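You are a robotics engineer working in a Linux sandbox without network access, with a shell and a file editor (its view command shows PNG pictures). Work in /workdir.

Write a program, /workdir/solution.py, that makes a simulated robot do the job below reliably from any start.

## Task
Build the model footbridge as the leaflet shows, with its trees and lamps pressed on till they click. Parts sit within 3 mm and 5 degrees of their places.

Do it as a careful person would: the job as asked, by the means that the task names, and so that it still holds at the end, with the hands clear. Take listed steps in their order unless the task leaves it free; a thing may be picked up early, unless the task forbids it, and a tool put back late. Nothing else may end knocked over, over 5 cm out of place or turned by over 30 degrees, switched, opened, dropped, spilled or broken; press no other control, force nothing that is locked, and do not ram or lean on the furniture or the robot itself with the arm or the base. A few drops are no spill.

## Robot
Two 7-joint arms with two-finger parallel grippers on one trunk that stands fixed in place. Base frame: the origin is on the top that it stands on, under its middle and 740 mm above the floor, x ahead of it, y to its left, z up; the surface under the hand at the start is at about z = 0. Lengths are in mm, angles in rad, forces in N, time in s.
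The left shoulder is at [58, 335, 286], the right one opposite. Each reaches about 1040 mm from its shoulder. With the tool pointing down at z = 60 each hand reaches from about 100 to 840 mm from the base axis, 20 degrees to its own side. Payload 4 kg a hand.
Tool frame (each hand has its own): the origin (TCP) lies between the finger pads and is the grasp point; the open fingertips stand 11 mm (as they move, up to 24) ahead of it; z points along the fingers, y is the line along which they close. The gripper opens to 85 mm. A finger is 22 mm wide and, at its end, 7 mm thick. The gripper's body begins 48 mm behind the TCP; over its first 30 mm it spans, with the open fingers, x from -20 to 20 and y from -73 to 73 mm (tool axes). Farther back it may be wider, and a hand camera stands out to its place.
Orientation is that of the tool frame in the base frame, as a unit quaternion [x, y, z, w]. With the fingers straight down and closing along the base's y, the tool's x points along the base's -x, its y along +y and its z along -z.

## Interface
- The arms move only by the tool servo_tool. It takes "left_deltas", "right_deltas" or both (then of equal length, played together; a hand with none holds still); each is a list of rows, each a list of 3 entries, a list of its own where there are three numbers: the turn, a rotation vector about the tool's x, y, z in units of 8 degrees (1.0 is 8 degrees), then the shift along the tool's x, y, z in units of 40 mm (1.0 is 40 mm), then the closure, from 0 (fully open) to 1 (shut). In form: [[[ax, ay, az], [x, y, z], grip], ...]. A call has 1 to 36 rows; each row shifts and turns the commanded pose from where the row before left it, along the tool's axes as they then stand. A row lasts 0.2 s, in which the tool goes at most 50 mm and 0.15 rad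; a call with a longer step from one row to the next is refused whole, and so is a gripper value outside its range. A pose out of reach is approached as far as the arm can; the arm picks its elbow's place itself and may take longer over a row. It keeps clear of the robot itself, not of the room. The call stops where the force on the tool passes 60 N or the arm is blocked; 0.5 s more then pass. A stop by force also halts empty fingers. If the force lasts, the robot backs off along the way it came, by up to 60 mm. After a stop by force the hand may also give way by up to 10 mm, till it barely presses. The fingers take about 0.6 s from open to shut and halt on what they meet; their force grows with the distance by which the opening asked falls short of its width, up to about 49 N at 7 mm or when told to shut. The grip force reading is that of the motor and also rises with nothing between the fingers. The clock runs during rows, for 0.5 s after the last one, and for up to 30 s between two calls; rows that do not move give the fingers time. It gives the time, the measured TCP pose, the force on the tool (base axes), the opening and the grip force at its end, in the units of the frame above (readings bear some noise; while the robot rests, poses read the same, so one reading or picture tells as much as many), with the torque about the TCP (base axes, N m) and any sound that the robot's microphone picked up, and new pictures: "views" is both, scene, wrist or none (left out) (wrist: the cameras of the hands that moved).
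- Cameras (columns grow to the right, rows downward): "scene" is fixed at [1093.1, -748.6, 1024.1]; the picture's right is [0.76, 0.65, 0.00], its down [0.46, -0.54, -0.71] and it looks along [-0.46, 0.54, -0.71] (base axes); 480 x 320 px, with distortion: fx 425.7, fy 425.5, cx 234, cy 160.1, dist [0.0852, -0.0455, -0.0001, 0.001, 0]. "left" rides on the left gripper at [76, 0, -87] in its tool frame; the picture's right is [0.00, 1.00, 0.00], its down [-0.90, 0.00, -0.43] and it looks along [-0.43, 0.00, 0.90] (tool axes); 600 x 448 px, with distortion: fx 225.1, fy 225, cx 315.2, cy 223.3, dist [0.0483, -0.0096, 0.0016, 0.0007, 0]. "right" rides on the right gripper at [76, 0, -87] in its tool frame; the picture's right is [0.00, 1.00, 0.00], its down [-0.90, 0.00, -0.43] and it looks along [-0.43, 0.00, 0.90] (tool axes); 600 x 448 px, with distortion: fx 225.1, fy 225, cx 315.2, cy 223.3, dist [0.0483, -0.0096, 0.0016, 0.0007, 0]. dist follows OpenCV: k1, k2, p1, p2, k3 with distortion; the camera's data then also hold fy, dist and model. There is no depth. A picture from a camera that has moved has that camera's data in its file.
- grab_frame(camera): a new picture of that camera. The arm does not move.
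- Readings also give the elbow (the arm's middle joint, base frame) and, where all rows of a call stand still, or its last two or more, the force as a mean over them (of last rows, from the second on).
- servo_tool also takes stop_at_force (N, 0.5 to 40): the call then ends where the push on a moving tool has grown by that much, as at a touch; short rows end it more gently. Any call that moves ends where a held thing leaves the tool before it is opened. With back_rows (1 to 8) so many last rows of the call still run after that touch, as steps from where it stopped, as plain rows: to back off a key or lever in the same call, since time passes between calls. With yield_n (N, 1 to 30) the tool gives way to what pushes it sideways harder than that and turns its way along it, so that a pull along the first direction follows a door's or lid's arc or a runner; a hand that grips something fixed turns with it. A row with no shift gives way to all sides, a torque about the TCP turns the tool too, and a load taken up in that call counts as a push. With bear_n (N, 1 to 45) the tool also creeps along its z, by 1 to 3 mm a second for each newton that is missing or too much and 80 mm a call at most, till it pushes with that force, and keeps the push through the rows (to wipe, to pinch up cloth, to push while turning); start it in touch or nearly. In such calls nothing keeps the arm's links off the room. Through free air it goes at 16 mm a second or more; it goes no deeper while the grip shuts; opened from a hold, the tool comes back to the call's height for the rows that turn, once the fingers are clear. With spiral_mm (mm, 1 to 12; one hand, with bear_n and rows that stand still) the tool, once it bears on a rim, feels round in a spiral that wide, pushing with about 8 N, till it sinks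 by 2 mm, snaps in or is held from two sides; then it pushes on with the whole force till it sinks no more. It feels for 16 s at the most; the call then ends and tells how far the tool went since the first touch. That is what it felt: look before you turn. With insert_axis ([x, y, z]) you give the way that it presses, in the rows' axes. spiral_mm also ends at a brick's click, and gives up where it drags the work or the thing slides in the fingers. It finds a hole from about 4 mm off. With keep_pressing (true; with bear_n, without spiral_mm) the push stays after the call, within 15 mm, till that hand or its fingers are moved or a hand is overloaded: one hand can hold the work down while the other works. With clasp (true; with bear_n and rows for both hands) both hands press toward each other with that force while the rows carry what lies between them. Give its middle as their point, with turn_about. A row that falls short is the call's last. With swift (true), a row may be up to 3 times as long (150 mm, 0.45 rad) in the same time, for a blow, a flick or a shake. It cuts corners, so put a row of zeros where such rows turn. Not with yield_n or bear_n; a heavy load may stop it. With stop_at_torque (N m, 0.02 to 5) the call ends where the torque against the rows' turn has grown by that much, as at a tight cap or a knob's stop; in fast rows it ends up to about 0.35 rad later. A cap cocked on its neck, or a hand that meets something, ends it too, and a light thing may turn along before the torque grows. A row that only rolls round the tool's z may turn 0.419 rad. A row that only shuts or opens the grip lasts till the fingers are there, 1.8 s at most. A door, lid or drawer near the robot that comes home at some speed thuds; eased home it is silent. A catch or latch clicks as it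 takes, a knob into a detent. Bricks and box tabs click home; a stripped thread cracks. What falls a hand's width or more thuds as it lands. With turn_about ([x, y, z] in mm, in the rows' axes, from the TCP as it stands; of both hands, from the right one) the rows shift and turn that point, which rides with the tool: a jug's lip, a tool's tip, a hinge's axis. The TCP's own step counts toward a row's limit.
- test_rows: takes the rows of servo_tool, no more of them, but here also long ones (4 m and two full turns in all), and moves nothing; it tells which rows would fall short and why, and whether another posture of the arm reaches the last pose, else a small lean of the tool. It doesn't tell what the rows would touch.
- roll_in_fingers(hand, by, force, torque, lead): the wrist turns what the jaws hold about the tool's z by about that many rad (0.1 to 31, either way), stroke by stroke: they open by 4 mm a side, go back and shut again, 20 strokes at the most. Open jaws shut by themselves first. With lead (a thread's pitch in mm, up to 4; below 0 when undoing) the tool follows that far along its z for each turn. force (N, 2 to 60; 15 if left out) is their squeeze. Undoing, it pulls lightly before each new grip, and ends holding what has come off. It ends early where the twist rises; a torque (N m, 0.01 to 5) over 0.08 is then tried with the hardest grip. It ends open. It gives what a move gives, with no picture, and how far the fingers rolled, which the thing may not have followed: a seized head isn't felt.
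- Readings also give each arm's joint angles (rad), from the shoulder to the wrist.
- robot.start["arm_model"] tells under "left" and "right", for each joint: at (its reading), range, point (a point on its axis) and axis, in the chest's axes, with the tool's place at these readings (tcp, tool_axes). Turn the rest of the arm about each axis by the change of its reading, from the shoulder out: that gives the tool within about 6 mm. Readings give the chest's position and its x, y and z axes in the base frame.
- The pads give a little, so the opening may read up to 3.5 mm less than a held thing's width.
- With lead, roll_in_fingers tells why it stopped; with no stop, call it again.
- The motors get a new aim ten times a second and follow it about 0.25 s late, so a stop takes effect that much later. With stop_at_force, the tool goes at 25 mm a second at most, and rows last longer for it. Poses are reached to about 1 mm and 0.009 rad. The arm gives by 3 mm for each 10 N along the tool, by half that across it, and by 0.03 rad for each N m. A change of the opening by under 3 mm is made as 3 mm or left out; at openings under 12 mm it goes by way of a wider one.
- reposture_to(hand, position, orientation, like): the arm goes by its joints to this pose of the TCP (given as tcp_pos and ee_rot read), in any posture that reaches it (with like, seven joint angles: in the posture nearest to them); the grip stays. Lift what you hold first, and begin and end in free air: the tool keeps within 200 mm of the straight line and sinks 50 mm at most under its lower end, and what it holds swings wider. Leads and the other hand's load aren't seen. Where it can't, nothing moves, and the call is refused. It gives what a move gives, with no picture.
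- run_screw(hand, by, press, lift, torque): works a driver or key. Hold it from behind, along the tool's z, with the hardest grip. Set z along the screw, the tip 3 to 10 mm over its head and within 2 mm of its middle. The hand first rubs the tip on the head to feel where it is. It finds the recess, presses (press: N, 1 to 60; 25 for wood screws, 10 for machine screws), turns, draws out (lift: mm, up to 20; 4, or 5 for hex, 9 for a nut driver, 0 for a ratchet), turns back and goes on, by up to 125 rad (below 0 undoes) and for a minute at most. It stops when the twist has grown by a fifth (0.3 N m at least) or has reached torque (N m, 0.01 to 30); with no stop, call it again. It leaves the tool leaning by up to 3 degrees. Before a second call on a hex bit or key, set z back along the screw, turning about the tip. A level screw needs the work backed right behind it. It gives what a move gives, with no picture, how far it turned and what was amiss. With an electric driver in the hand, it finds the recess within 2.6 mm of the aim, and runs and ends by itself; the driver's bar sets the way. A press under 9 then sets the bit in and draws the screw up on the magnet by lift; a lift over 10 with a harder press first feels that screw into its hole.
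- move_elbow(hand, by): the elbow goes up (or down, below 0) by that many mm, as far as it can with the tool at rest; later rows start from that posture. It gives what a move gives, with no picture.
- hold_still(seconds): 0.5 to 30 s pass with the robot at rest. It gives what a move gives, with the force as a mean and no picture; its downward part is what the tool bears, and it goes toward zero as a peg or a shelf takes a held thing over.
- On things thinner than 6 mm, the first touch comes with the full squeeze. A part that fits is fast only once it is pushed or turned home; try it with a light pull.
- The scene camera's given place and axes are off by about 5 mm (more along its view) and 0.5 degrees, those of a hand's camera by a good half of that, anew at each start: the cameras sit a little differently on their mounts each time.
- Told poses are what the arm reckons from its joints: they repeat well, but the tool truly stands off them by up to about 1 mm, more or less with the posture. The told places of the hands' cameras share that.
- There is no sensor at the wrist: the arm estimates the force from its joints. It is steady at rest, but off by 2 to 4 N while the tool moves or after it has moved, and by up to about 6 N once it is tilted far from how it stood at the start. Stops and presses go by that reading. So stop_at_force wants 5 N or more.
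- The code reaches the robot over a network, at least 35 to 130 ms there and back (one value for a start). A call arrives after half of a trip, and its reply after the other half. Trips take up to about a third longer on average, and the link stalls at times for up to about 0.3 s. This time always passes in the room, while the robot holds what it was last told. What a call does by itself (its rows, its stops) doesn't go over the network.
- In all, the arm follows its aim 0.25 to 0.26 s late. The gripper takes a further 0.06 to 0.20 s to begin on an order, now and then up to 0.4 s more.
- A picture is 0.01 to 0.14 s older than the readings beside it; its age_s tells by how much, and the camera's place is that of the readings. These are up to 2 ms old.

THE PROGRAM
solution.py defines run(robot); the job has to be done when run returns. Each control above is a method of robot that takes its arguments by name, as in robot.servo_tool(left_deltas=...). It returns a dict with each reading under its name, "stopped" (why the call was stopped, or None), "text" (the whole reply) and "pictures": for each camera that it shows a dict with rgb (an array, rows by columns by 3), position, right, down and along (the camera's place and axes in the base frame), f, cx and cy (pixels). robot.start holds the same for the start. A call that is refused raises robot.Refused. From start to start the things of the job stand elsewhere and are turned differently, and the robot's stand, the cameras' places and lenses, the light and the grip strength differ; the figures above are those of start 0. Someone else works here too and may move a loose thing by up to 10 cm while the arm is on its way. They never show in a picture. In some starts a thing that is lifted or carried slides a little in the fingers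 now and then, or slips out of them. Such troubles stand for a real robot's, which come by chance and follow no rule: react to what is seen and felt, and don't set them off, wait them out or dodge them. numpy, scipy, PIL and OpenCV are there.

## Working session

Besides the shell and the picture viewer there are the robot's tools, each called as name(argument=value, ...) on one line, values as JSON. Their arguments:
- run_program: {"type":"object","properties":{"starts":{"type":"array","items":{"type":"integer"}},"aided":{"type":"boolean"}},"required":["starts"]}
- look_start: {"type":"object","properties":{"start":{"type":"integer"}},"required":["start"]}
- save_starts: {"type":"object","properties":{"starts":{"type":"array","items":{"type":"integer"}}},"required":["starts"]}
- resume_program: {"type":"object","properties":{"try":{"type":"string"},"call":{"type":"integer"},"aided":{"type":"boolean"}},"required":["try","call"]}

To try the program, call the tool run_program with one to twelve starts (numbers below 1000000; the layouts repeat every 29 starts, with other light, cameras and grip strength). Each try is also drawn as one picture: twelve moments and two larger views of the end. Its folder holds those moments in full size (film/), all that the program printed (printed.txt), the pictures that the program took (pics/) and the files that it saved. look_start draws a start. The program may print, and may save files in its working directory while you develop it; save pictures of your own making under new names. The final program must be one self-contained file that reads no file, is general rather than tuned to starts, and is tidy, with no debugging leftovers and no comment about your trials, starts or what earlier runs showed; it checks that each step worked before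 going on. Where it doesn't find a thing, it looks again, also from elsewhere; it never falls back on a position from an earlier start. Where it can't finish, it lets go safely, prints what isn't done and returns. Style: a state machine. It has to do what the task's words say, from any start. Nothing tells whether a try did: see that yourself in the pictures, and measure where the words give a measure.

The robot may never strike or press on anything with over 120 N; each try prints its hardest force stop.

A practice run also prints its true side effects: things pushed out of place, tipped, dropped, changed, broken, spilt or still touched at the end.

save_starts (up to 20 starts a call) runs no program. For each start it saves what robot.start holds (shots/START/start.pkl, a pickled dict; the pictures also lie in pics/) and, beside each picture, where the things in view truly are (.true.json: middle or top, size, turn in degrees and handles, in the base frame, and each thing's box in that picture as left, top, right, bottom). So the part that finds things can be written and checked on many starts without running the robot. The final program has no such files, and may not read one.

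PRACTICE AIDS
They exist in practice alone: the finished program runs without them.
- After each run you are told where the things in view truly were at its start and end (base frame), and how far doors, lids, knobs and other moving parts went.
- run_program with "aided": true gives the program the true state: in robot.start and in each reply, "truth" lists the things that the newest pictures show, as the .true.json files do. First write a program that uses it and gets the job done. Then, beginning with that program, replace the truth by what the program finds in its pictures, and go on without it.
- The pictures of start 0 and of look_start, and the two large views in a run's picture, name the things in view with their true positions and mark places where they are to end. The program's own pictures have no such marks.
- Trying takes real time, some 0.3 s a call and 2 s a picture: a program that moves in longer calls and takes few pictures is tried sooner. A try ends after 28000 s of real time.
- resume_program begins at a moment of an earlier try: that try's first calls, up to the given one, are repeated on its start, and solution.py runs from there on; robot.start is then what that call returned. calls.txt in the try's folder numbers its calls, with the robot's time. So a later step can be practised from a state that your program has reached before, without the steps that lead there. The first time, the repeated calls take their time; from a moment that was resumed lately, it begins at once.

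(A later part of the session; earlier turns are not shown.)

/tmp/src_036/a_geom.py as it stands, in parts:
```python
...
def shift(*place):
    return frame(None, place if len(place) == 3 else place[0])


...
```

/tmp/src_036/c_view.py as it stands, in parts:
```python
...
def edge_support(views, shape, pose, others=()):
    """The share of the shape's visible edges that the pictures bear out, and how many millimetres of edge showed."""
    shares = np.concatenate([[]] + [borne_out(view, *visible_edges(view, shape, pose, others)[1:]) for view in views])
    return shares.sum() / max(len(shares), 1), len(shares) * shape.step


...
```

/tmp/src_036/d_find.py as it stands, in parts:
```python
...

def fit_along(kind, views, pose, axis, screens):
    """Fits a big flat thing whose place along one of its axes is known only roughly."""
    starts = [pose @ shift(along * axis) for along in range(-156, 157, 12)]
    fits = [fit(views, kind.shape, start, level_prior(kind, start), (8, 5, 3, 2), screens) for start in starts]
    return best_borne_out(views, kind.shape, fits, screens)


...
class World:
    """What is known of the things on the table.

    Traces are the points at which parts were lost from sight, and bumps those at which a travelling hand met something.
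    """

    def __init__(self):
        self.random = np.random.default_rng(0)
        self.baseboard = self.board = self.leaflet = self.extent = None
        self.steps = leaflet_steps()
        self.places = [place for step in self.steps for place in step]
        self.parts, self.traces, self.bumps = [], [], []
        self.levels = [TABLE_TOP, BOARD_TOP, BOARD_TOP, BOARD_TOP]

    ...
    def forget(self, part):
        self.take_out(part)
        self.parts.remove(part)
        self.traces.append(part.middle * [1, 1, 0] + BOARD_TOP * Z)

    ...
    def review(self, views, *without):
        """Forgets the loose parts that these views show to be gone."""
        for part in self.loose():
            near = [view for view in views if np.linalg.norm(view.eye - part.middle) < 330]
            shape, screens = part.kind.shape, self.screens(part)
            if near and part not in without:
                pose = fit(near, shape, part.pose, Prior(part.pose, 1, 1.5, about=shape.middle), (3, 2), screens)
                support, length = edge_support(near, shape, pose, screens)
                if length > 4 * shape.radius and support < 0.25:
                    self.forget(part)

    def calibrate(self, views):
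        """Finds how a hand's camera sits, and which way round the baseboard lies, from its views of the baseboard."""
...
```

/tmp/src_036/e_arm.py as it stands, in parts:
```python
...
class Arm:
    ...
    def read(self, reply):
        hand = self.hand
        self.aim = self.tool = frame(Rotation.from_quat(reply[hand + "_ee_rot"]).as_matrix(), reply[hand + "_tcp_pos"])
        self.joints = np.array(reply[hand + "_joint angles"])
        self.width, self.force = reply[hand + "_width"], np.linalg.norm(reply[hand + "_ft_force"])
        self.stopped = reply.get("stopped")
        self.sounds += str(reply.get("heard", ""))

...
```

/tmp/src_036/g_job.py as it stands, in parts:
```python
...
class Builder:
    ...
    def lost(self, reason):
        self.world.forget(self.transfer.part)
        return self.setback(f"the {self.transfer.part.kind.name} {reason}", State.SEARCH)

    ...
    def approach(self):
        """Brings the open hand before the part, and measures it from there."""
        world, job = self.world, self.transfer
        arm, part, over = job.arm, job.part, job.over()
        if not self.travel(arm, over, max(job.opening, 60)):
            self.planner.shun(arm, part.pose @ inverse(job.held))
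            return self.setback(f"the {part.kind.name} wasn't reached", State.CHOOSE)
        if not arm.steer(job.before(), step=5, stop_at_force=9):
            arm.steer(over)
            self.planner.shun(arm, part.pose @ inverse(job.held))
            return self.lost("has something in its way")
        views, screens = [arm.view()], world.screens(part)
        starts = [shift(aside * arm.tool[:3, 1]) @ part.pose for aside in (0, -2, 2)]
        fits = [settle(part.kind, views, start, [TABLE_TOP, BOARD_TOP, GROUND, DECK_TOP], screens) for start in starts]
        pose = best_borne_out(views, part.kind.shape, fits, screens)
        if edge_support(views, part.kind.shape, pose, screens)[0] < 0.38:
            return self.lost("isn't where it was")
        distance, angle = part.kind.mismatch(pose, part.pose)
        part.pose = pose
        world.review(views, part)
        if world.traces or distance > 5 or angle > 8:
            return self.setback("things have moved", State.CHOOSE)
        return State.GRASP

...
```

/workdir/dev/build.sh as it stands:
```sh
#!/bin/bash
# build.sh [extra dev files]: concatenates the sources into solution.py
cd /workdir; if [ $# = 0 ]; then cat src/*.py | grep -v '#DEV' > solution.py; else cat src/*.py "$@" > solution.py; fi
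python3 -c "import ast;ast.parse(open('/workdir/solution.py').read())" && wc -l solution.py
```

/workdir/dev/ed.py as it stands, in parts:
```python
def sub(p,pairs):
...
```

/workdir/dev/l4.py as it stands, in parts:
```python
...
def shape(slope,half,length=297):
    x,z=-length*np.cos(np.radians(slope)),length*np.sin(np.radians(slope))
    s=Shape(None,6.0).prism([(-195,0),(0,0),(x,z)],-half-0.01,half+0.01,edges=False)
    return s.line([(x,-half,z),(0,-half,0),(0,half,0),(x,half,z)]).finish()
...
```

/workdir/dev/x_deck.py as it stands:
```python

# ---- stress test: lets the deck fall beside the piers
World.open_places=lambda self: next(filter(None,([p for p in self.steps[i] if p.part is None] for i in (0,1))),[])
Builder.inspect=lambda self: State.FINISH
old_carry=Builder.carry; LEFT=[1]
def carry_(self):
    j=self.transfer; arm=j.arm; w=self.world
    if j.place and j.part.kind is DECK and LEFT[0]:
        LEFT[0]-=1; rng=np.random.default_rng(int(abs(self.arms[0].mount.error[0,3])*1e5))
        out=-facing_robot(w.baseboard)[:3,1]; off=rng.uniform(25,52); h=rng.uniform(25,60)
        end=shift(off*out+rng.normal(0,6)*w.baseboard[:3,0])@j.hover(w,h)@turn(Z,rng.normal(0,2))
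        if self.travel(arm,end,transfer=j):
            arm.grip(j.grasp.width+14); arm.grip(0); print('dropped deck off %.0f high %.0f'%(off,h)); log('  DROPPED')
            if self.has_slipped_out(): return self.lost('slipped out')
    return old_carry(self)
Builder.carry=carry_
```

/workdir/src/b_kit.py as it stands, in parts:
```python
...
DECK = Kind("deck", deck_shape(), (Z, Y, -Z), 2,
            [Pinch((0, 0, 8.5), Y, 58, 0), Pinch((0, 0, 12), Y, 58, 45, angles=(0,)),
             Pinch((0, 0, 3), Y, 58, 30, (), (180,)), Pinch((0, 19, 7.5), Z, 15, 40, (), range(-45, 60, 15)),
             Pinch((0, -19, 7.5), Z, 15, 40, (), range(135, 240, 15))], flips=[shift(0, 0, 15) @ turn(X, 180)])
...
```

```bash
cd /workdir && python3 - <<'EOF'
exec(open('/workdir/dev/ed.py').read())
sub('src/d_find.py',[('''def fit_along(kind, views, pose, axis, screens):
    """Fits a big flat thing whose place along one of its axes is known only roughly."""
    starts = [pose @ shift(along * axis) for along in range(-156, 157, 12)]
''','''def fit_along(kind, views, pose, axis, screens, step=12):
    """Fits a big flat thing whose place along one of its axes is known only roughly."""
    starts = [pose @ shift(along * axis) for along in range(-156, 157, step)]
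'''),
('''    Traces are the points at which parts were lost from sight, and bumps those at which a travelling hand met something.
''','''    Traces are the points at which parts were lost from sight, doubts those at which a view has missed one, and bumps
    those at which a travelling hand met something.
'''),
('''        self.parts, self.traces, self.bumps = [], [], []
''','''        self.parts, self.traces, self.doubts, self.bumps = [], [], [], []
'''),
('''        """Forgets the loose parts that these views show to be gone."""
''','''        """Forgets the loose parts that these views show to be gone; one that was found again takes more than one."""
'''),
('''            if near and part not in without:
''','''            was_doubted = any(np.linalg.norm(part.middle - doubt) < 6 for doubt in self.doubts)
            if len(near) > was_doubted and part not in without:
'''),
('''                if length > 4 * shape.radius and support < 0.25:
                    self.forget(part)
''','''                if length > 4 * shape.radius and support < 0.25:
                    self.doubts.append(part.middle)
                    self.forget(part)
''')])
sub('src/g_job.py',[('''        if edge_support(views, part.kind.shape, pose, screens)[0] < 0.38:
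            return self.lost("isn't where it was")
''','''        support = edge_support(views, part.kind.shape, pose, screens)[0]
        if support < 0.38:
            return self.lost("isn't where it was")
        if part.kind is DECK:  # Its long edges fit anywhere along it.
            shifted = fit_along(DECK, views, pose, X, screens, 6)
            pose = shifted if edge_support(views, DECK.shape, shifted, screens)[0] > support + 0.04 else pose
''')])
EOF
awk 'length>120' src/*.py; dev/build.sh dev/hooks.py dev/x_deck.py
```

```text
2595 solution.py
```

```bash
cd /workdir && dev/build.sh dev/hooks.py && cp -r src /tmp/src_039
```

```text
2579 solution.py
```

run_program(starts=[252,260])

```text
start 252: the program ran to its end; ended at 1097 s after 592 calls; force stops 0; side effects: none; picture: runs/039_start252/film.png
truly, at the start (base frame, mm): bridge baseboard middle [455.0, -70.0, 25.0], turned 90.0 degrees; bridge deck middle [610.0, -70.0, 20.0], turned 90.0 degrees; bridge pier middle [497.0, 194.0, 36.0], turned 40.0 degrees; bridge stair middle [427.0, 370.0, 17.0], turned 5.0 degrees; bridge truss middle [505.0, -380.0, 55.0], turned -180.0 degrees; bridge pier middle [572.0, 194.0, 36.0], turned 52.0 degrees; bridge stair middle [323.0, 268.0, 17.0], turned -104.0 degrees; bridge truss middle [505.0, -435.0, 55.0], turned -180.0 degrees; cross beam middle [651.0, -294.0, 17.0], turned -144.0 degrees; cross beam middle [341.0, -134.0, 5.0], turned 179.0 degrees; cross beam middle [560.0, -307.0, 17.0], turned 125.0 degrees; model street lamp middle [625.0, 105.0, 54.0], turned 90.0 degrees; model tree middle [604.0, 258.0, 27.0], turned 57.0 degrees; model street lamp middle [625.0, 160.0, 54.0], turned 90.0 degrees; model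 tree middle [651.0, 356.0, 15.0], turned 7.0 degrees; bridge project board middle [525.0, -70.0, 11.0], turned 90.0 degrees
truly, at the end (base frame, mm): bridge baseboard middle [454.0, -70.0, 25.0], turned 90.0 degrees; bridge deck middle [455.0, -70.0, 72.0], turned 90.0 degrees; bridge pier middle [455.0, 35.0, 52.0], turned -90.0 degrees; bridge stair middle [454.0, 86.0, 54.0], turned -90.0 degrees; bridge truss middle [478.0, -71.0, 111.0], turned -90.0 degrees; bridge pier middle [455.0, -175.0, 52.0], turned 90.0 degrees; bridge stair middle [455.0, -227.0, 54.0], turned 90.0 degrees; bridge truss middle [433.0, -70.0, 111.0], turned -90.0 degrees; cross beam middle [456.0, -1.0, 149.0], turned -90.0 degrees; cross beam middle [456.0, -140.0, 149.0], turned 90.0 degrees; cross beam middle [455.0, -70.0, 149.0], turned 90.0 degrees; model street lamp middle [508.0, -240.0, 70.0], turned 91.0 degrees; model tree middle [401.0, 90.0, 73.0], turned 102.0 degrees; model street lamp middle [507.0, 100.0, 70.0], turned 84.0 degrees; model tree middle [402.0, -230.0, 73.0], turned 80.0 degrees; orange t-shirt middle [180.0, -544.0, 39.0], its own corners (two of the hem, then the upper outer ends) [[185.0, -463.0, 6.0], [203.0, -539.0, 5.0], [82.0, -560.0, 5.0], [253.0, -483.0, 7.0]], the middle of its top edge [128.0, -636.0, 6.0], 17% lying open
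Setback: the deck slid in the fingers
Setback: the truss slid in the fingers
Setback: the truss slid in the fingers
Setback: the tree slid in the fingers
The footbridge is built.
views 122 calls 378 cpu 221

start 260: the program ran to its end; ended at 855 s after 460 calls; force stops 0; side effects: none; picture: runs/039_start260/film.png
truly, at the start (base frame, mm): bridge baseboard middle [450.0, -68.0, 25.0], turned 89.0 degrees; bridge deck middle [605.0, -70.0, 20.0], turned 89.0 degrees; bridge pier middle [576.0, 237.0, 36.0], turned -138.0 degrees; bridge stair middle [613.0, 380.0, 26.0], turned -31.0 degrees; bridge truss middle [497.0, -378.0, 55.0], turned 179.0 degrees; bridge pier middle [493.0, 277.0, 36.0], turned 158.0 degrees; bridge stair middle [390.0, 296.0, 38.0], turned -25.0 degrees; bridge truss middle [497.0, -433.0, 55.0], turned 179.0 degrees; cross beam middle [416.0, -322.0, 17.0], turned 91.0 degrees; cross beam middle [598.0, -284.0, 17.0], turned 89.0 degrees; cross beam middle [626.0, -330.0, 17.0], turned -106.0 degrees; model street lamp middle [622.0, 105.0, 54.0], turned 89.0 degrees; model tree middle [538.0, 362.0, 15.0], turned 97.0 degrees; model street lamp middle [623.0, 160.0, 54.0], turned 89.0 degrees; model tree middle [673.0, 269.0, 27.0], turned -77.0 degrees; bridge leaflet middle [229.0, -26.0, 133.0], turned 92.0 degrees
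truly, at the end (base frame, mm): bridge baseboard middle [450.0, -68.0, 25.0], turned 89.0 degrees; bridge deck middle [451.0, -67.0, 72.0], turned 89.0 degrees; bridge pier middle [449.0, -173.0, 52.0], turned 89.0 degrees; bridge stair middle [448.0, -225.0, 54.0], turned 89.0 degrees; bridge truss middle [473.0, -67.0, 111.0], turned -91.0 degrees; bridge pier middle [452.0, 37.0, 52.0], turned 89.0 degrees; bridge stair middle [452.0, 89.0, 54.0], turned -91.0 degrees; bridge truss middle [429.0, -67.0, 111.0], turned -91.0 degrees; cross beam middle [450.0, -137.0, 149.0], turned 90.0 degrees; cross beam middle [452.0, 2.0, 149.0], turned 90.0 degrees; cross beam middle [451.0, -67.0, 149.0], turned -90.0 degrees; model street lamp middle [501.0, -239.0, 70.0], turned 95.0 degrees; model tree middle [399.0, 93.0, 73.0], turned -125.0 degrees; model street lamp middle [505.0, 101.0, 70.0], turned 89.0 degrees; model tree middle [395.0, -227.0, 73.0], turned 95.0 degrees; orange t-shirt middle [180.0, -544.0, 39.0], its own corners (two of the hem, then the upper outer ends) [[185.0, -463.0, 6.0], [203.0, -539.0, 5.0], [82.0, -560.0, 5.0], [253.0, -483.0, 7.0]], the middle of its top edge [127.0, -636.0, 6.0], 17% lying open
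Setback: the stair slid in the fingers
Setback: the cross beam slid in the fingers
Setback: the cross beam slid in the fingers
Setback: the cross beam slid in the fingers
The footbridge is built.
views 98 calls 286 cpu 187
```

```bash
cd /workdir && dev/build.sh && grep -n "DEV\|open(\|pickle\|debug\|start [0-9]" solution.py; awk 'length>120' solution.py; python3 -m pyflakes solution.py 2>&1 | head; cp solution.py /tmp/solution_040.py; md5sum solution.py; head -40 solution.py
```

```text
2493 solution.py
python3.13: No module named pyflakes
4b457d0610def3247c84aca9f6b0e3ed  solution.py
"""Builds the model footbridge in the leaflet's order: piers, deck, stairs, trusses, cross beams, trees and lamps.

The hands' cameras tour the bench, and a model of each part is fitted to the colours and edges of their pictures.
A planner then chooses hand, grasp and route for one part at a time, and stands it up first where it lies on its side.
Each part is measured in the fingers, lowered by feel and looked at afterward; trees and lamps are pressed till they
click. The state machine is the class Builder, at the end of the file. Lengths are in mm and forces in N.
"""
import copy
import heapq
import itertools
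from enum import Enum, auto
from functools import cached_property, lru_cache

import cv2
import numpy as np
from scipy.spatial import ConvexHull, cKDTree
from scipy.spatial.transform import Rotation

X, Y, Z = np.eye(3)


# ---------------------------------------------------------------- rigid motions (4 x 4, mm)

def frame(rotation=None, place=(0, 0, 0)):
    pose = np.eye(4)
    if rotation is not None:
        pose[:3, :3] = rotation
    pose[:3, 3] = place
    return pose


def shift(*place):
    return frame(None, place if len(place) == 3 else place[0])


def turn(axis, degrees):
    return frame(Rotation.from_rotvec(np.radians(degrees) * np.asarray(axis, float)).as_matrix())


def twist(vector):
```

run_program(starts=[262,263,264,265,266,267,268,269,270,271,272,273])

```text
start 262: the program ran to its end; ended at 908 s after 483 calls; force stops 0; side effects: none; picture: runs/040_start262/film.png
truly, at the start (base frame, mm): bridge baseboard middle [405.0, -120.0, 25.0], turned 90.0 degrees; bridge deck middle [564.0, -92.0, 20.0], turned -89.0 degrees; bridge pier middle [464.0, 152.0, 36.0], turned -78.0 degrees; bridge stair middle [550.0, 320.0, 26.0], turned -68.0 degrees; bridge truss middle [455.0, -430.0, 55.0], turned -180.0 degrees; bridge pier middle [496.0, 242.0, 36.0], turned 2.0 degrees; bridge stair middle [347.0, 230.0, 38.0], turned 107.0 degrees; bridge truss middle [455.0, -485.0, 55.0], turned -180.0 degrees; cross beam middle [600.0, -345.0, 17.0], turned -178.0 degrees; cross beam middle [500.0, -236.0, 17.0], turned 6.0 degrees; cross beam middle [346.0, -376.0, 17.0], turned -42.0 degrees; model street lamp middle [575.0, 55.0, 54.0], turned 90.0 degrees; model tree middle [419.0, 212.0, 27.0], turned -138.0 degrees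; model street lamp middle [575.0, 110.0, 54.0], turned 90.0 degrees; model tree middle [414.0, 409.0, 15.0], turned 106.0 degrees; bridge project board middle [475.0, -120.0, 11.0], turned 90.0 degrees
truly, at the end (base frame, mm): bridge baseboard middle [405.0, -120.0, 25.0], turned 90.0 degrees; bridge deck middle [404.0, -120.0, 72.0], turned -90.0 degrees; bridge pier middle [405.0, -15.0, 52.0], turned -90.0 degrees; bridge stair middle [405.0, 37.0, 54.0], turned -90.0 degrees; bridge truss middle [382.0, -119.0, 111.0], turned -90.0 degrees; bridge pier middle [405.0, -225.0, 52.0], turned -90.0 degrees; bridge stair middle [405.0, -276.0, 54.0], turned 90.0 degrees; bridge truss middle [427.0, -120.0, 111.0], turned -90.0 degrees; cross beam middle [405.0, -120.0, 149.0], turned -91.0 degrees; cross beam middle [404.0, -49.0, 149.0], turned 89.0 degrees; cross beam middle [405.0, -190.0, 149.0], turned -91.0 degrees; model street lamp middle [458.0, -290.0, 70.0], turned 91.0 degrees; model tree middle [352.0, 40.0, 73.0], turned -137.0 degrees; model street lamp middle [458.0, 50.0, 70.0], turned 91.0 degrees; model tree middle [352.0, -280.0, 73.0], turned 23.0 degrees; orange t-shirt middle [130.0, -594.0, 39.0], its own corners (two of the hem, then the upper outer ends) [[135.0, -513.0, 6.0], [153.0, -589.0, 5.0], [32.0, -610.0, 5.0], [203.0, -533.0, 7.0]], the middle of its top edge [78.0, -686.0, 6.0], 17% lying open
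Setback: the deck isn't where it was
Setback: the stair slid in the fingers
Setback: the truss slid in the fingers
Setback: the cross beam slid in the fingers
Setback: the tree wasn't reached
Setback: the lamp slid in the fingers
The footbridge is built.

start 263: the program ran to its end; ended at 895 s after 489 calls; force stops 0; side effects: none; picture: runs/040_start263/film.png
truly, at the start (base frame, mm): bridge baseboard middle [455.0, -70.0, 25.0], turned 90.0 degrees; bridge deck middle [580.0, -142.0, 20.0], turned 94.0 degrees; bridge pier middle [510.0, 201.0, 36.0], turned -130.0 degrees; bridge stair middle [452.0, 267.0, 38.0], turned -11.0 degrees; bridge truss middle [505.0, -380.0, 55.0], turned -180.0 degrees; bridge pier middle [563.0, 283.0, 36.0], turned 56.0 degrees; bridge stair middle [681.0, 288.0, 38.0], turned -103.0 degrees; bridge truss middle [505.0, -435.0, 55.0], turned -180.0 degrees; cross beam middle [481.0, -317.0, 17.0], turned -75.0 degrees; cross beam middle [669.0, -358.0, 17.0], turned -154.0 degrees; cross beam middle [672.0, -193.0, 17.0], turned -164.0 degrees; model street lamp middle [625.0, 105.0, 54.0], turned 90.0 degrees; model tree middle [377.0, 326.0, 27.0], turned 81.0 degrees; model street lamp middle [625.0, 160.0, 54.0], turned 90.0 degrees; model tree middle [371.0, 182.0, 27.0], turned 104.0 degrees; bridge project board middle [525.0, -70.0, 11.0], turned 90.0 degrees
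truly, at the end (base frame, mm): bridge baseboard middle [455.0, -70.0, 25.0], turned 90.0 degrees; bridge deck middle [456.0, -70.0, 72.0], turned 90.0 degrees; bridge pier middle [455.0, 35.0, 52.0], turned 90.0 degrees; bridge stair middle [455.0, 87.0, 54.0], turned -90.0 degrees; bridge truss middle [478.0, -70.0, 111.0], turned -90.0 degrees; bridge pier middle [455.0, -176.0, 52.0], turned -90.0 degrees; bridge stair middle [455.0, -227.0, 54.0], turned 90.0 degrees; bridge truss middle [434.0, -70.0, 111.0], turned -90.0 degrees; cross beam middle [456.0, -140.0, 149.0], turned -90.0 degrees; cross beam middle [456.0, -1.0, 149.0], turned -90.0 degrees; cross beam middle [456.0, -70.0, 149.0], turned -90.0 degrees; model street lamp middle [508.0, -240.0, 70.0], turned 94.0 degrees; model tree middle [402.0, -230.0, 73.0], turned 66.0 degrees; model street lamp middle [508.0, 100.0, 70.0], turned 91.0 degrees; model tree middle [402.0, 90.0, 73.0], turned -112.0 degrees; orange t-shirt middle [180.0, -544.0, 39.0], its own corners (two of the hem, then the upper outer ends) [[185.0, -463.0, 6.0], [203.0, -539.0, 5.0], [82.0, -560.0, 5.0], [253.0, -483.0, 7.0]], the middle of its top edge [127.0, -636.0, 6.0], 17% lying open
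Setback: the pier isn't where it was
Setback: the deck slipped out
Setback: the stair slid in the fingers
The footbridge is built.

start 264: the program ran to its end; ended at 794 s after 437 calls; force stops 0; side effects: none; picture: runs/040_start264/film.png
truly, at the start (base frame, mm): bridge baseboard middle [455.0, -70.0, 25.0], turned 90.0 degrees; bridge deck middle [610.0, -70.0, 20.0], turned 90.0 degrees; bridge pier middle [493.0, 209.0, 36.0], turned -77.0 degrees; bridge stair middle [399.0, 333.0, 38.0], turned -54.0 degrees; bridge truss middle [505.0, -380.0, 55.0], turned -180.0 degrees; bridge pier middle [482.0, 286.0, 36.0], turned -168.0 degrees; bridge stair middle [465.0, 366.0, 26.0], turned -84.0 degrees; bridge truss middle [505.0, -435.0, 55.0], turned -180.0 degrees; cross beam middle [550.0, -190.0, 17.0], turned 4.0 degrees; cross beam middle [679.0, -314.0, 17.0], turned 60.0 degrees; cross beam middle [599.0, -300.0, 17.0], turned -96.0 degrees; model street lamp middle [625.0, 105.0, 54.0], turned 90.0 degrees; model tree middle [657.0, 314.0, 27.0], turned 147.0 degrees; model street lamp middle [625.0, 160.0, 54.0], turned 90.0 degrees; model tree middle [371.0, 260.0, 27.0], turned 96.0 degrees; bridge leaflet middle [200.0, -24.0, 133.0], turned 81.0 degrees
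truly, at the end (base frame, mm): bridge baseboard middle [455.0, -70.0, 25.0], turned 90.0 degrees; bridge deck middle [455.0, -70.0, 72.0], turned 90.0 degrees; bridge pier middle [454.0, 35.0, 52.0], turned -90.0 degrees; bridge stair middle [455.0, 87.0, 54.0], turned -90.0 degrees; bridge truss middle [477.0, -69.0, 111.0], turned -90.0 degrees; bridge pier middle [455.0, -175.0, 52.0], turned 90.0 degrees; bridge stair middle [454.0, -227.0, 54.0], turned 90.0 degrees; bridge truss middle [433.0, -70.0, 111.0], turned -90.0 degrees; cross beam middle [455.0, 1.0, 149.0], turned 92.0 degrees; cross beam middle [455.0, -139.0, 149.0], turned 91.0 degrees; cross beam middle [455.0, -70.0, 149.0], turned -89.0 degrees; model street lamp middle [508.0, 100.0, 70.0], turned 91.0 degrees; model tree middle [401.0, -230.0, 73.0], turned 80.0 degrees; model street lamp middle [507.0, -240.0, 70.0], turned -5.0 degrees; model tree middle [402.0, 90.0, 73.0], turned -53.0 degrees; orange t-shirt middle [180.0, -544.0, 39.0], its own corners (two of the hem, then the upper outer ends) [[185.0, -463.0, 6.0], [203.0, -539.0, 5.0], [82.0, -560.0, 5.0], [253.0, -483.0, 7.0]], the middle of its top edge [127.0, -636.0, 6.0], 17% lying open
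The footbridge is built.

start 265: the program ran to its end; ended at 928 s after 446 calls; force stops 0; side effects: none; picture: runs/040_start265/film.png
truly, at the start (base frame, mm): bridge baseboard middle [412.0, -20.0, 25.0], turned 90.0 degrees; bridge deck middle [598.0, -48.0, 20.0], turned -104.0 degrees; bridge pier middle [525.0, 195.0, 36.0], turned 90.0 degrees; bridge stair middle [484.0, 321.0, 38.0], turned 81.0 degrees; bridge truss middle [505.0, -380.0, 55.0], turned -180.0 degrees; bridge pier middle [562.0, 279.0, 36.0], turned 118.0 degrees; bridge stair middle [417.0, 375.0, 26.0], turned 10.0 degrees; bridge truss middle [505.0, -435.0, 55.0], turned -180.0 degrees; cross beam middle [470.0, -325.0, 17.0], turned -70.0 degrees; cross beam middle [618.0, -277.0, 17.0], turned -105.0 degrees; cross beam middle [673.0, -370.0, 17.0], turned 4.0 degrees; model street lamp middle [625.0, 105.0, 54.0], turned 90.0 degrees; model tree middle [371.0, 244.0, 27.0], turned -107.0 degrees; model street lamp middle [625.0, 160.0, 54.0], turned 90.0 degrees; model tree middle [544.0, 351.0, 18.0], turned 65.0 degrees; bridge project board middle [525.0, -70.0, 11.0], turned 90.0 degrees
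truly, at the end (base frame, mm): bridge baseboard middle [443.0, -26.0, 25.0], turned 90.0 degrees; bridge deck middle [443.0, -26.0, 72.0], turned -90.0 degrees; bridge pier middle [443.0, 79.0, 52.0], turned 90.0 degrees; bridge stair middle [444.0, -183.0, 54.0], turned 90.0 degrees; bridge truss middle [505.0, -323.0, 22.0], turned -173.0 degrees; bridge pier middle [444.0, -131.0, 52.0], turned 90.0 degrees; bridge stair middle [443.0, 131.0, 54.0], turned -90.0 degrees; bridge truss middle [421.0, -26.0, 111.0], turned -90.0 degrees; cross beam middle [470.0, -325.0, 17.0], turned -69.0 degrees; cross beam middle [584.0, -181.0, 17.0], turned -90.0 degrees; cross beam middle [641.0, -410.0, 17.0], turned 90.0 degrees; model street lamp middle [625.0, 105.0, 54.0], turned 90.0 degrees; model tree middle [372.0, 244.0, 27.0], turned -107.0 degrees; model street lamp middle [625.0, 160.0, 54.0], turned 90.0 degrees; model tree middle [544.0, 351.0, 18.0], turned 68.0 degrees; orange t-shirt middle [180.0, -544.0, 39.0], its own corners (two of the hem, then the upper outer ends) [[185.0, -463.0, 6.0], [203.0, -539.0, 5.0], [82.0, -560.0, 5.0], [253.0, -483.0, 7.0]], the middle of its top edge [127.0, -636.0, 6.0], 17% lying open
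Setback: the deck slid in the fingers
Setback: the truss slipped out
Setback: no truss is to be had
Setback: the truss is hemmed in
Setback: no truss is to be had
Setback: the truss is hemmed in
Setback: no truss is to be had
Setback: the truss is hemmed in
Setback: no truss is to be had
Setback: the truss is hemmed in
Setback: the cross beam isn't where it was
Setback: no truss is to be had
Setback: the truss is hemmed in
Setback: no truss is to be had
Setback: the truss is hemmed in
Not in place: truss, cross beam, cross beam, cross beam, tree, tree, lamp, lamp

start 266: the program ran to its end; ended at 864 s after 481 calls; force stops 0; side effects: none; picture: runs/040_start266/film.png
truly, at the start (base frame, mm): bridge baseboard middle [446.0, -68.0, 25.0], turned 89.0 degrees; bridge deck middle [601.0, -69.0, 20.0], turned 89.0 degrees; bridge pier middle [519.0, 196.0, 36.0], turned 89.0 degrees; bridge stair middle [330.0, 295.0, 32.0], turned -143.0 degrees; bridge truss middle [492.0, -378.0, 55.0], turned 179.0 degrees; bridge pier middle [550.0, 259.0, 36.0], turned 137.0 degrees; bridge stair middle [458.0, 361.0, 32.0], turned -126.0 degrees; bridge truss middle [492.0, -433.0, 55.0], turned 179.0 degrees; cross beam middle [669.0, -188.0, 17.0], turned -28.0 degrees; cross beam middle [618.0, -245.0, 17.0], turned -81.0 degrees; cross beam middle [504.0, -315.0, 17.0], turned 147.0 degrees; model street lamp middle [618.0, 105.0, 54.0], turned 89.0 degrees; model tree middle [579.0, 370.0, 15.0], turned 44.0 degrees; model street lamp middle [619.0, 160.0, 54.0], turned 89.0 degrees; model tree middle [641.0, 322.0, 27.0], turned 113.0 degrees; bridge leaflet middle [201.0, -31.0, 133.0], turned 84.0 degrees
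truly, at the end (base frame, mm): bridge baseboard middle [446.0, -68.0, 25.0], turned 89.0 degrees; bridge deck middle [446.0, -68.0, 72.0], turned 89.0 degrees; bridge pier middle [445.0, -172.0, 52.0], turned 89.0 degrees; bridge stair middle [445.0, -224.0, 54.0], turned 89.0 degrees; bridge truss middle [468.0, -69.0, 111.0], turned -91.0 degrees; bridge pier middle [447.0, 38.0, 52.0], turned 89.0 degrees; bridge stair middle [448.0, 89.0, 54.0], turned -90.0 degrees; bridge truss middle [424.0, -67.0, 111.0], turned -91.0 degrees; cross beam middle [446.0, -68.0, 149.0], turned 88.0 degrees; cross beam middle [447.0, 3.0, 149.0], turned -92.0 degrees; cross beam middle [446.0, -137.0, 149.0], turned 88.0 degrees; model street lamp middle [497.0, -238.0, 70.0], turned 89.0 degrees; model tree middle [395.0, 93.0, 73.0], turned -123.0 degrees; model street lamp middle [501.0, 102.0, 70.0], turned 88.0 degrees; model tree middle [391.0, -227.0, 73.0], turned 80.0 degrees; orange t-shirt middle [180.0, -544.0, 39.0], its own corners (two of the hem, then the upper outer ends) [[185.0, -463.0, 6.0], [203.0, -539.0, 5.0], [82.0, -560.0, 5.0], [253.0, -483.0, 7.0]], the middle of its top edge [127.0, -636.0, 6.0], 17% lying open
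Setback: the truss slid in the fingers
Setback: the truss slid in the fingers
Setback: the cross beam slid in the fingers
Setback: the tree slid in the fingers
The footbridge is built.

start 267: the program ran to its end; ended at 992 s after 506 calls; force stops 0; side effects: none; picture: runs/040_start267/film.png
truly, at the start (base frame, mm): bridge baseboard middle [455.0, -70.0, 25.0], turned 90.0 degrees; bridge deck middle [610.0, -70.0, 20.0], turned 90.0 degrees; bridge pier middle [494.0, 195.0, 36.0], turned 15.0 degrees; bridge stair middle [387.0, 185.0, 38.0], turned -87.0 degrees; bridge truss middle [505.0, -380.0, 55.0], turned -180.0 degrees; bridge pier middle [525.0, 275.0, 36.0], turned 90.0 degrees; bridge stair middle [398.0, 300.0, 38.0], turned 66.0 degrees; bridge truss middle [505.0, -435.0, 55.0], turned -180.0 degrees; cross beam middle [666.0, -62.0, 17.0], turned -3.0 degrees; cross beam middle [452.0, -308.0, 17.0], turned 45.0 degrees; cross beam middle [638.0, -283.0, 17.0], turned 47.0 degrees; model street lamp middle [625.0, 105.0, 54.0], turned 90.0 degrees; model tree middle [613.0, 323.0, 27.0], turned 105.0 degrees; model street lamp middle [625.0, 160.0, 54.0], turned 90.0 degrees; model tree middle [671.0, 344.0, 21.0], turned 134.0 degrees; bridge project board middle [525.0, -70.0, 11.0], turned 90.0 degrees
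truly, at the end (base frame, mm): bridge baseboard middle [454.0, -70.0, 25.0], turned 90.0 degrees; bridge deck middle [455.0, -69.0, 72.0], turned 90.0 degrees; bridge pier middle [455.0, -175.0, 52.0], turned -90.0 degrees; bridge stair middle [454.0, 87.0, 54.0], turned -90.0 degrees; bridge truss middle [477.0, -69.0, 111.0], turned -90.0 degrees; bridge pier middle [454.0, 35.0, 52.0], turned 90.0 degrees; bridge stair middle [455.0, -227.0, 54.0], turned 90.0 degrees; bridge truss middle [432.0, -70.0, 111.0], turned -90.0 degrees; cross beam middle [455.0, -69.0, 149.0], turned 91.0 degrees; cross beam middle [454.0, -139.0, 149.0], turned 91.0 degrees; cross beam middle [455.0, 1.0, 149.0], turned 91.0 degrees; model street lamp middle [507.0, -240.0, 70.0], turned 91.0 degrees; model tree middle [401.0, -230.0, 73.0], turned 78.0 degrees; model street lamp middle [507.0, 100.0, 70.0], turned 90.0 degrees; model tree middle [401.0, 90.0, 73.0], turned -17.0 degrees; orange t-shirt middle [180.0, -544.0, 39.0], its own corners (two of the hem, then the upper outer ends) [[185.0, -463.0, 6.0], [203.0, -539.0, 5.0], [82.0, -560.0, 5.0], [253.0, -483.0, 7.0]], the middle of its top edge [128.0, -636.0, 6.0], 17% lying open
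Setback: the stair isn't where it was
The footbridge is built.

start 268: the program ran to its end; ended at 915 s after 487 calls; force stops 0; side effects: none; picture: runs/040_start268/film.png
truly, at the start (base frame, mm): bridge baseboard middle [455.0, -70.0, 25.0], turned 90.0 degrees; bridge deck middle [610.0, -70.0, 20.0], turned 90.0 degrees; bridge pier middle [566.0, 213.0, 36.0], turned 156.0 degrees; bridge stair middle [379.0, 171.0, 38.0], turned 5.0 degrees; bridge truss middle [505.0, -380.0, 55.0], turned -180.0 degrees; bridge pier middle [525.0, 275.0, 36.0], turned 90.0 degrees; bridge stair middle [401.0, 378.0, 26.0], turned -87.0 degrees; bridge truss middle [505.0, -435.0, 55.0], turned -180.0 degrees; cross beam middle [668.0, -268.0, 17.0], turned -85.0 degrees; cross beam middle [679.0, -126.0, 17.0], turned -146.0 degrees; cross beam middle [502.0, -308.0, 17.0], turned -45.0 degrees; model street lamp middle [625.0, 105.0, 54.0], turned 90.0 degrees; model tree middle [462.0, 280.0, 27.0], turned 124.0 degrees; model street lamp middle [625.0, 160.0, 54.0], turned 90.0 degrees; model tree middle [674.0, 208.0, 27.0], turned -106.0 degrees; bridge project board middle [525.0, -70.0, 11.0], turned 90.0 degrees
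truly, at the end (base frame, mm): bridge baseboard middle [454.0, -70.0, 25.0], turned 90.0 degrees; bridge deck middle [455.0, -69.0, 72.0], turned 90.0 degrees; bridge pier middle [454.0, -175.0, 52.0], turned 90.0 degrees; bridge stair middle [454.0, -227.0, 54.0], turned 90.0 degrees; bridge truss middle [477.0, -69.0, 111.0], turned -90.0 degrees; bridge pier middle [455.0, 35.0, 52.0], turned 90.0 degrees; bridge stair middle [454.0, 87.0, 54.0], turned -90.0 degrees; bridge truss middle [432.0, -69.0, 111.0], turned -90.0 degrees; cross beam middle [455.0, 1.0, 149.0], turned -89.0 degrees; cross beam middle [455.0, -70.0, 149.0], turned -90.0 degrees; cross beam middle [455.0, -139.0, 149.0], turned -90.0 degrees; model street lamp middle [507.0, -240.0, 70.0], turned 91.0 degrees; model tree middle [402.0, 90.0, 73.0], turned 76.0 degrees; model street lamp middle [508.0, 100.0, 70.0], turned 90.0 degrees; model tree middle [401.0, -230.0, 73.0], turned 82.0 degrees; orange t-shirt middle [180.0, -544.0, 39.0], its own corners (two of the hem, then the upper outer ends) [[185.0, -463.0, 6.0], [203.0, -539.0, 5.0], [82.0, -560.0, 5.0], [253.0, -483.0, 7.0]], the middle of its top edge [128.0, -636.0, 6.0], 17% lying open
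Setback: the pier slipped out
Setback: the pier slid in the fingers
Setback: the truss stood on a rim
Setback: the truss slid in the fingers
The footbridge is built.

start 269: the program ran to its end; ended at 884 s after 469 calls; force stops 0; side effects: none; picture: runs/040_start269/film.png
truly, at the start (base frame, mm): bridge baseboard middle [455.0, -120.0, 25.0], turned 90.0 degrees; bridge deck middle [610.0, -120.0, 20.0], turned 90.0 degrees; bridge pier middle [511.0, 159.0, 36.0], turned -43.0 degrees; bridge stair middle [344.0, 269.0, 26.0], turned 86.0 degrees; bridge truss middle [505.0, -430.0, 55.0], turned 180.0 degrees; bridge pier middle [508.0, 248.0, 36.0], turned 63.0 degrees; bridge stair middle [658.0, 291.0, 35.0], turned 125.0 degrees; bridge truss middle [505.0, -485.0, 55.0], turned 180.0 degrees; cross beam middle [376.0, -347.0, 17.0], turned -101.0 degrees; cross beam middle [568.0, -352.0, 17.0], turned 146.0 degrees; cross beam middle [643.0, -385.0, 17.0], turned -44.0 degrees; model street lamp middle [625.0, 55.0, 54.0], turned 90.0 degrees; model tree middle [498.0, 373.0, 15.0], turned 29.0 degrees; model street lamp middle [625.0, 110.0, 54.0], turned 90.0 degrees; model tree middle [571.0, 306.0, 20.0], turned 154.0 degrees; bridge project board middle [525.0, -120.0, 11.0], turned 90.0 degrees
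truly, at the end (base frame, mm): bridge baseboard middle [455.0, -120.0, 25.0], turned 90.0 degrees; bridge deck middle [455.0, -120.0, 72.0], turned 90.0 degrees; bridge pier middle [455.0, -15.0, 52.0], turned -90.0 degrees; bridge stair middle [456.0, 37.0, 54.0], turned -90.0 degrees; bridge truss middle [433.0, -119.0, 111.0], turned -90.0 degrees; bridge pier middle [455.0, -225.0, 52.0], turned 90.0 degrees; bridge stair middle [455.0, -277.0, 54.0], turned 90.0 degrees; bridge truss middle [478.0, -119.0, 111.0], turned -90.0 degrees; cross beam middle [455.0, -189.0, 149.0], turned -91.0 degrees; cross beam middle [455.0, -119.0, 149.0], turned -91.0 degrees; cross beam middle [456.0, -49.0, 149.0], turned 89.0 degrees; model street lamp middle [508.0, -290.0, 70.0], turned 89.0 degrees; model tree middle [402.0, -280.0, 73.0], turned 153.0 degrees; model street lamp middle [508.0, 50.0, 70.0], turned 89.0 degrees; model tree middle [402.0, 40.0, 73.0], turned 62.0 degrees; orange t-shirt middle [180.0, -594.0, 39.0], its own corners (two of the hem, then the upper outer ends) [[185.0, -513.0, 6.0], [203.0, -589.0, 5.0], [82.0, -610.0, 5.0], [253.0, -533.0, 7.0]], the middle of its top edge [127.0, -686.0, 6.0], 17% lying open
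The footbridge is built.

start 270: the program ran to its end; ended at 890 s after 494 calls; force stops 0; side effects: none; picture: runs/040_start270/film.png
truly, at the start (base frame, mm): bridge baseboard middle [461.0, -107.0, 25.0], turned -85.0 degrees; bridge deck middle [610.0, -70.0, 20.0], turned 90.0 degrees; bridge pier middle [525.0, 195.0, 36.0], turned 90.0 degrees; bridge stair middle [686.0, 257.0, 38.0], turned -114.0 degrees; bridge truss middle [505.0, -380.0, 55.0], turned 180.0 degrees; bridge pier middle [521.0, 264.0, 36.0], turned 178.0 degrees; bridge stair middle [350.0, 268.0, 34.0], turned 160.0 degrees; bridge truss middle [505.0, -435.0, 55.0], turned 180.0 degrees; cross beam middle [660.0, -240.0, 17.0], turned -80.0 degrees; cross beam middle [464.0, -346.0, 17.0], turned -89.0 degrees; cross beam middle [672.0, -349.0, 17.0], turned 17.0 degrees; model street lamp middle [625.0, 105.0, 54.0], turned 90.0 degrees; model tree middle [651.0, 369.0, 15.0], turned -149.0 degrees; model street lamp middle [625.0, 160.0, 54.0], turned 90.0 degrees; model tree middle [467.0, 314.0, 27.0], turned 7.0 degrees; bridge project board middle [525.0, -70.0, 11.0], turned 90.0 degrees
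truly, at the end (base frame, mm): bridge baseboard middle [460.0, -107.0, 25.0], turned -84.0 degrees; bridge deck middle [461.0, -108.0, 72.0], turned 95.0 degrees; bridge pier middle [471.0, -212.0, 52.0], turned 96.0 degrees; bridge stair middle [445.0, 49.0, 54.0], turned -84.0 degrees; bridge truss middle [439.0, -110.0, 111.0], turned -85.0 degrees; bridge pier middle [451.0, -3.0, 52.0], turned 95.0 degrees; bridge stair middle [475.0, -264.0, 54.0], turned 95.0 degrees; bridge truss middle [483.0, -106.0, 111.0], turned -85.0 degrees; cross beam middle [461.0, -107.0, 149.0], turned -86.0 degrees; cross beam middle [468.0, -177.0, 149.0], turned -86.0 degrees; cross beam middle [455.0, -38.0, 149.0], turned 94.0 degrees; model street lamp middle [424.0, -282.0, 70.0], turned 93.0 degrees; model tree middle [498.0, 57.0, 73.0], turned 119.0 degrees; model street lamp middle [391.0, 57.0, 70.0], turned 90.0 degrees; model tree middle [529.0, -261.0, 73.0], turned -76.0 degrees; orange t-shirt middle [180.0, -544.0, 39.0], its own corners (two of the hem, then the upper outer ends) [[185.0, -463.0, 6.0], [203.0, -539.0, 5.0], [82.0, -560.0, 5.0], [253.0, -483.0, 7.0]], the middle of its top edge [127.0, -636.0, 6.0], 17% lying open
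Setback: the stair slid in the fingers
Setback: the stair slid in the fingers
Setback: the cross beam slid in the fingers
Setback: the lamp slid in the fingers
Setback: the lamp stood on a rim
Setback: the lamp stood on a rim
Setback: the lamp slid in the fingers
The footbridge is built.

start 271: the program ran to its end; ended at 834 s after 460 calls; force stops 0; side effects: none; picture: runs/040_start271/film.png
truly, at the start (base frame, mm): bridge baseboard middle [455.0, -70.0, 25.0], turned 90.0 degrees; bridge deck middle [617.0, -131.0, 20.0], turned 104.0 degrees; bridge pier middle [577.0, 270.0, 36.0], turned -80.0 degrees; bridge stair middle [341.0, 246.0, 33.0], turned -162.0 degrees; bridge truss middle [505.0, -380.0, 55.0], turned -180.0 degrees; bridge pier middle [492.0, 266.0, 36.0], turned -13.0 degrees; bridge stair middle [604.0, 361.0, 26.0], turned -28.0 degrees; bridge truss middle [505.0, -435.0, 55.0], turned -180.0 degrees; cross beam middle [423.0, -343.0, 17.0], turned 63.0 degrees; cross beam middle [615.0, -289.0, 17.0], turned 110.0 degrees; cross beam middle [674.0, -347.0, 17.0], turned -107.0 degrees; model street lamp middle [625.0, 105.0, 54.0], turned 90.0 degrees; model tree middle [344.0, 187.0, 22.0], turned 118.0 degrees; model street lamp middle [625.0, 160.0, 54.0], turned 90.0 degrees; model tree middle [682.0, 360.0, 15.0], turned -159.0 degrees; bridge project board middle [525.0, -70.0, 11.0], turned 90.0 degrees
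truly, at the end (base frame, mm): bridge baseboard middle [455.0, -70.0, 25.0], turned 90.0 degrees; bridge deck middle [455.0, -70.0, 72.0], turned 90.0 degrees; bridge pier middle [454.0, 35.0, 52.0], turned -90.0 degrees; bridge stair middle [455.0, -227.0, 54.0], turned 90.0 degrees; bridge truss middle [477.0, -69.0, 111.0], turned -90.0 degrees; bridge pier middle [455.0, -175.0, 52.0], turned -90.0 degrees; bridge stair middle [454.0, 87.0, 54.0], turned -90.0 degrees; bridge truss middle [433.0, -70.0, 111.0], turned -90.0 degrees; cross beam middle [455.0, -69.0, 149.0], turned 91.0 degrees; cross beam middle [454.0, 1.0, 149.0], turned 91.0 degrees; cross beam middle [456.0, -139.0, 149.0], turned -89.0 degrees; model street lamp middle [507.0, 100.0, 70.0], turned 90.0 degrees; model tree middle [401.0, 90.0, 73.0], turned 138.0 degrees; model street lamp middle [508.0, -240.0, 70.0], turned 90.0 degrees; model tree middle [402.0, -230.0, 73.0], turned -66.0 degrees; orange t-shirt middle [180.0, -544.0, 39.0], its own corners (two of the hem, then the upper outer ends) [[185.0, -463.0, 6.0], [203.0, -539.0, 5.0], [82.0, -560.0, 5.0], [253.0, -483.0, 7.0]], the middle of its top edge [128.0, -636.0, 6.0], 17% lying open
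Setback: the pier isn't where it was
The footbridge is built.

start 272: the program ran to its end; ended at 1250 s after 607 calls; force stops 0; side effects: none; picture: runs/040_start272/film.png
truly, at the start (base frame, mm): bridge baseboard middle [371.0, -11.0, 25.0], turned 135.0 degrees; bridge deck middle [481.0, 99.0, 20.0], turned 135.0 degrees; bridge pier middle [233.0, 226.0, 36.0], turned 135.0 degrees; bridge stair middle [115.0, 79.0, 32.0], turned 51.0 degrees; bridge truss middle [626.0, -194.0, 55.0], turned -135.0 degrees; bridge pier middle [157.0, 296.0, 36.0], turned -113.0 degrees; bridge stair middle [1.0, 230.0, 30.0], turned -91.0 degrees; bridge truss middle [665.0, -233.0, 55.0], turned -135.0 degrees; cross beam middle [654.0, 6.0, 17.0], turned 58.0 degrees; cross beam middle [704.0, -55.0, 17.0], turned 43.0 degrees; cross beam middle [498.0, -235.0, 17.0], turned -128.0 degrees; model street lamp middle [368.0, 233.0, 54.0], turned 135.0 degrees; model tree middle [314.0, 350.0, 27.0], turned -122.0 degrees; model street lamp middle [329.0, 272.0, 54.0], turned 135.0 degrees; model tree middle [201.0, 348.0, 27.0], turned -85.0 degrees; bridge project board middle [421.0, 39.0, 11.0], turned 135.0 degrees
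truly, at the end (base frame, mm): bridge baseboard middle [371.0, -12.0, 25.0], turned 135.0 degrees; bridge deck middle [371.0, -12.0, 72.0], turned 135.0 degrees; bridge pier middle [297.0, 62.0, 52.0], turned 135.0 degrees; bridge stair middle [259.0, 99.0, 54.0], turned -45.0 degrees; bridge truss middle [355.0, -27.0, 111.0], turned -45.0 degrees; bridge pier middle [446.0, -86.0, 52.0], turned -45.0 degrees; bridge stair middle [482.0, -122.0, 54.0], turned 135.0 degrees; bridge truss middle [387.0, 4.0, 111.0], turned -45.0 degrees; cross beam middle [421.0, -61.0, 149.0], turned -45.0 degrees; cross beam middle [321.0, 38.0, 149.0], turned -45.0 degrees; cross beam middle [371.0, -11.0, 149.0], turned -45.0 degrees; model street lamp middle [529.0, -94.0, 70.0], turned 134.0 degrees; model tree middle [220.0, 63.0, 73.0], turned -83.0 degrees; model street lamp middle [287.0, 146.0, 70.0], turned 135.0 degrees; model tree middle [447.0, -162.0, 73.0], turned 127.0 degrees; orange t-shirt middle [512.0, -540.0, 39.0], its own corners (two of the hem, then the upper outer ends) [[458.0, -480.0, 6.0], [525.0, -521.0, 5.0], [454.0, -621.0, 5.0], [521.0, -446.0, 7.0]], the middle of its top edge [540.0, -642.0, 6.0], 17% lying open
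Setback: the stair slid in the fingers
Setback: the truss slid in the fingers
Setback: the cross beam slipped out
Setback: the tree didn't stay
The footbridge is built.

start 273: the program ran to its end; ended at 783 s after 442 calls; force stops 0; side effects: none; picture: runs/040_start273/film.png
truly, at the start (base frame, mm): bridge baseboard middle [455.0, -70.0, 25.0], turned 90.0 degrees; bridge deck middle [610.0, -70.0, 20.0], turned 90.0 degrees; bridge pier middle [525.0, 195.0, 36.0], turned 90.0 degrees; bridge stair middle [547.0, 378.0, 26.0], turned -76.0 degrees; bridge truss middle [505.0, -380.0, 55.0], turned 180.0 degrees; bridge pier middle [507.0, 296.0, 36.0], turned 74.0 degrees; bridge stair middle [338.0, 269.0, 26.0], turned -69.0 degrees; bridge truss middle [505.0, -435.0, 55.0], turned 180.0 degrees; cross beam middle [423.0, -339.0, 17.0], turned 52.0 degrees; cross beam middle [659.0, -251.0, 17.0], turned -114.0 degrees; cross beam middle [564.0, -239.0, 17.0], turned 16.0 degrees; model street lamp middle [625.0, 105.0, 54.0], turned 90.0 degrees; model tree middle [403.0, 302.0, 27.0], turned 171.0 degrees; model street lamp middle [625.0, 160.0, 54.0], turned 90.0 degrees; model tree middle [456.0, 197.0, 27.0], turned 170.0 degrees; bridge project board middle [525.0, -70.0, 11.0], turned 90.0 degrees
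truly, at the end (base frame, mm): bridge baseboard middle [455.0, -70.0, 25.0], turned 90.0 degrees; bridge deck middle [455.0, -71.0, 72.0], turned 90.0 degrees; bridge pier middle [455.0, 35.0, 52.0], turned 90.0 degrees; bridge stair middle [455.0, -227.0, 54.0], turned 90.0 degrees; bridge truss middle [477.0, -70.0, 111.0], turned -90.0 degrees; bridge pier middle [455.0, -175.0, 52.0], turned 90.0 degrees; bridge stair middle [454.0, 87.0, 54.0], turned -90.0 degrees; bridge truss middle [433.0, -70.0, 111.0], turned -90.0 degrees; cross beam middle [455.0, -140.0, 149.0], turned 90.0 degrees; cross beam middle [455.0, -70.0, 149.0], turned -90.0 degrees; cross beam middle [455.0, -1.0, 149.0], turned 90.0 degrees; model street lamp middle [508.0, -240.0, 70.0], turned 89.0 degrees; model tree middle [402.0, -230.0, 73.0], turned 73.0 degrees; model street lamp middle [507.0, 100.0, 70.0], turned 87.0 degrees; model tree middle [402.0, 90.0, 73.0], turned 68.0 degrees; orange t-shirt middle [180.0, -544.0, 39.0], its own corners (two of the hem, then the upper outer ends) [[185.0, -463.0, 6.0], [203.0, -539.0, 5.0], [82.0, -560.0, 5.0], [253.0, -483.0, 7.0]], the middle of its top edge [127.0, -636.0, 6.0], 17% lying open
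The footbridge is built.
```

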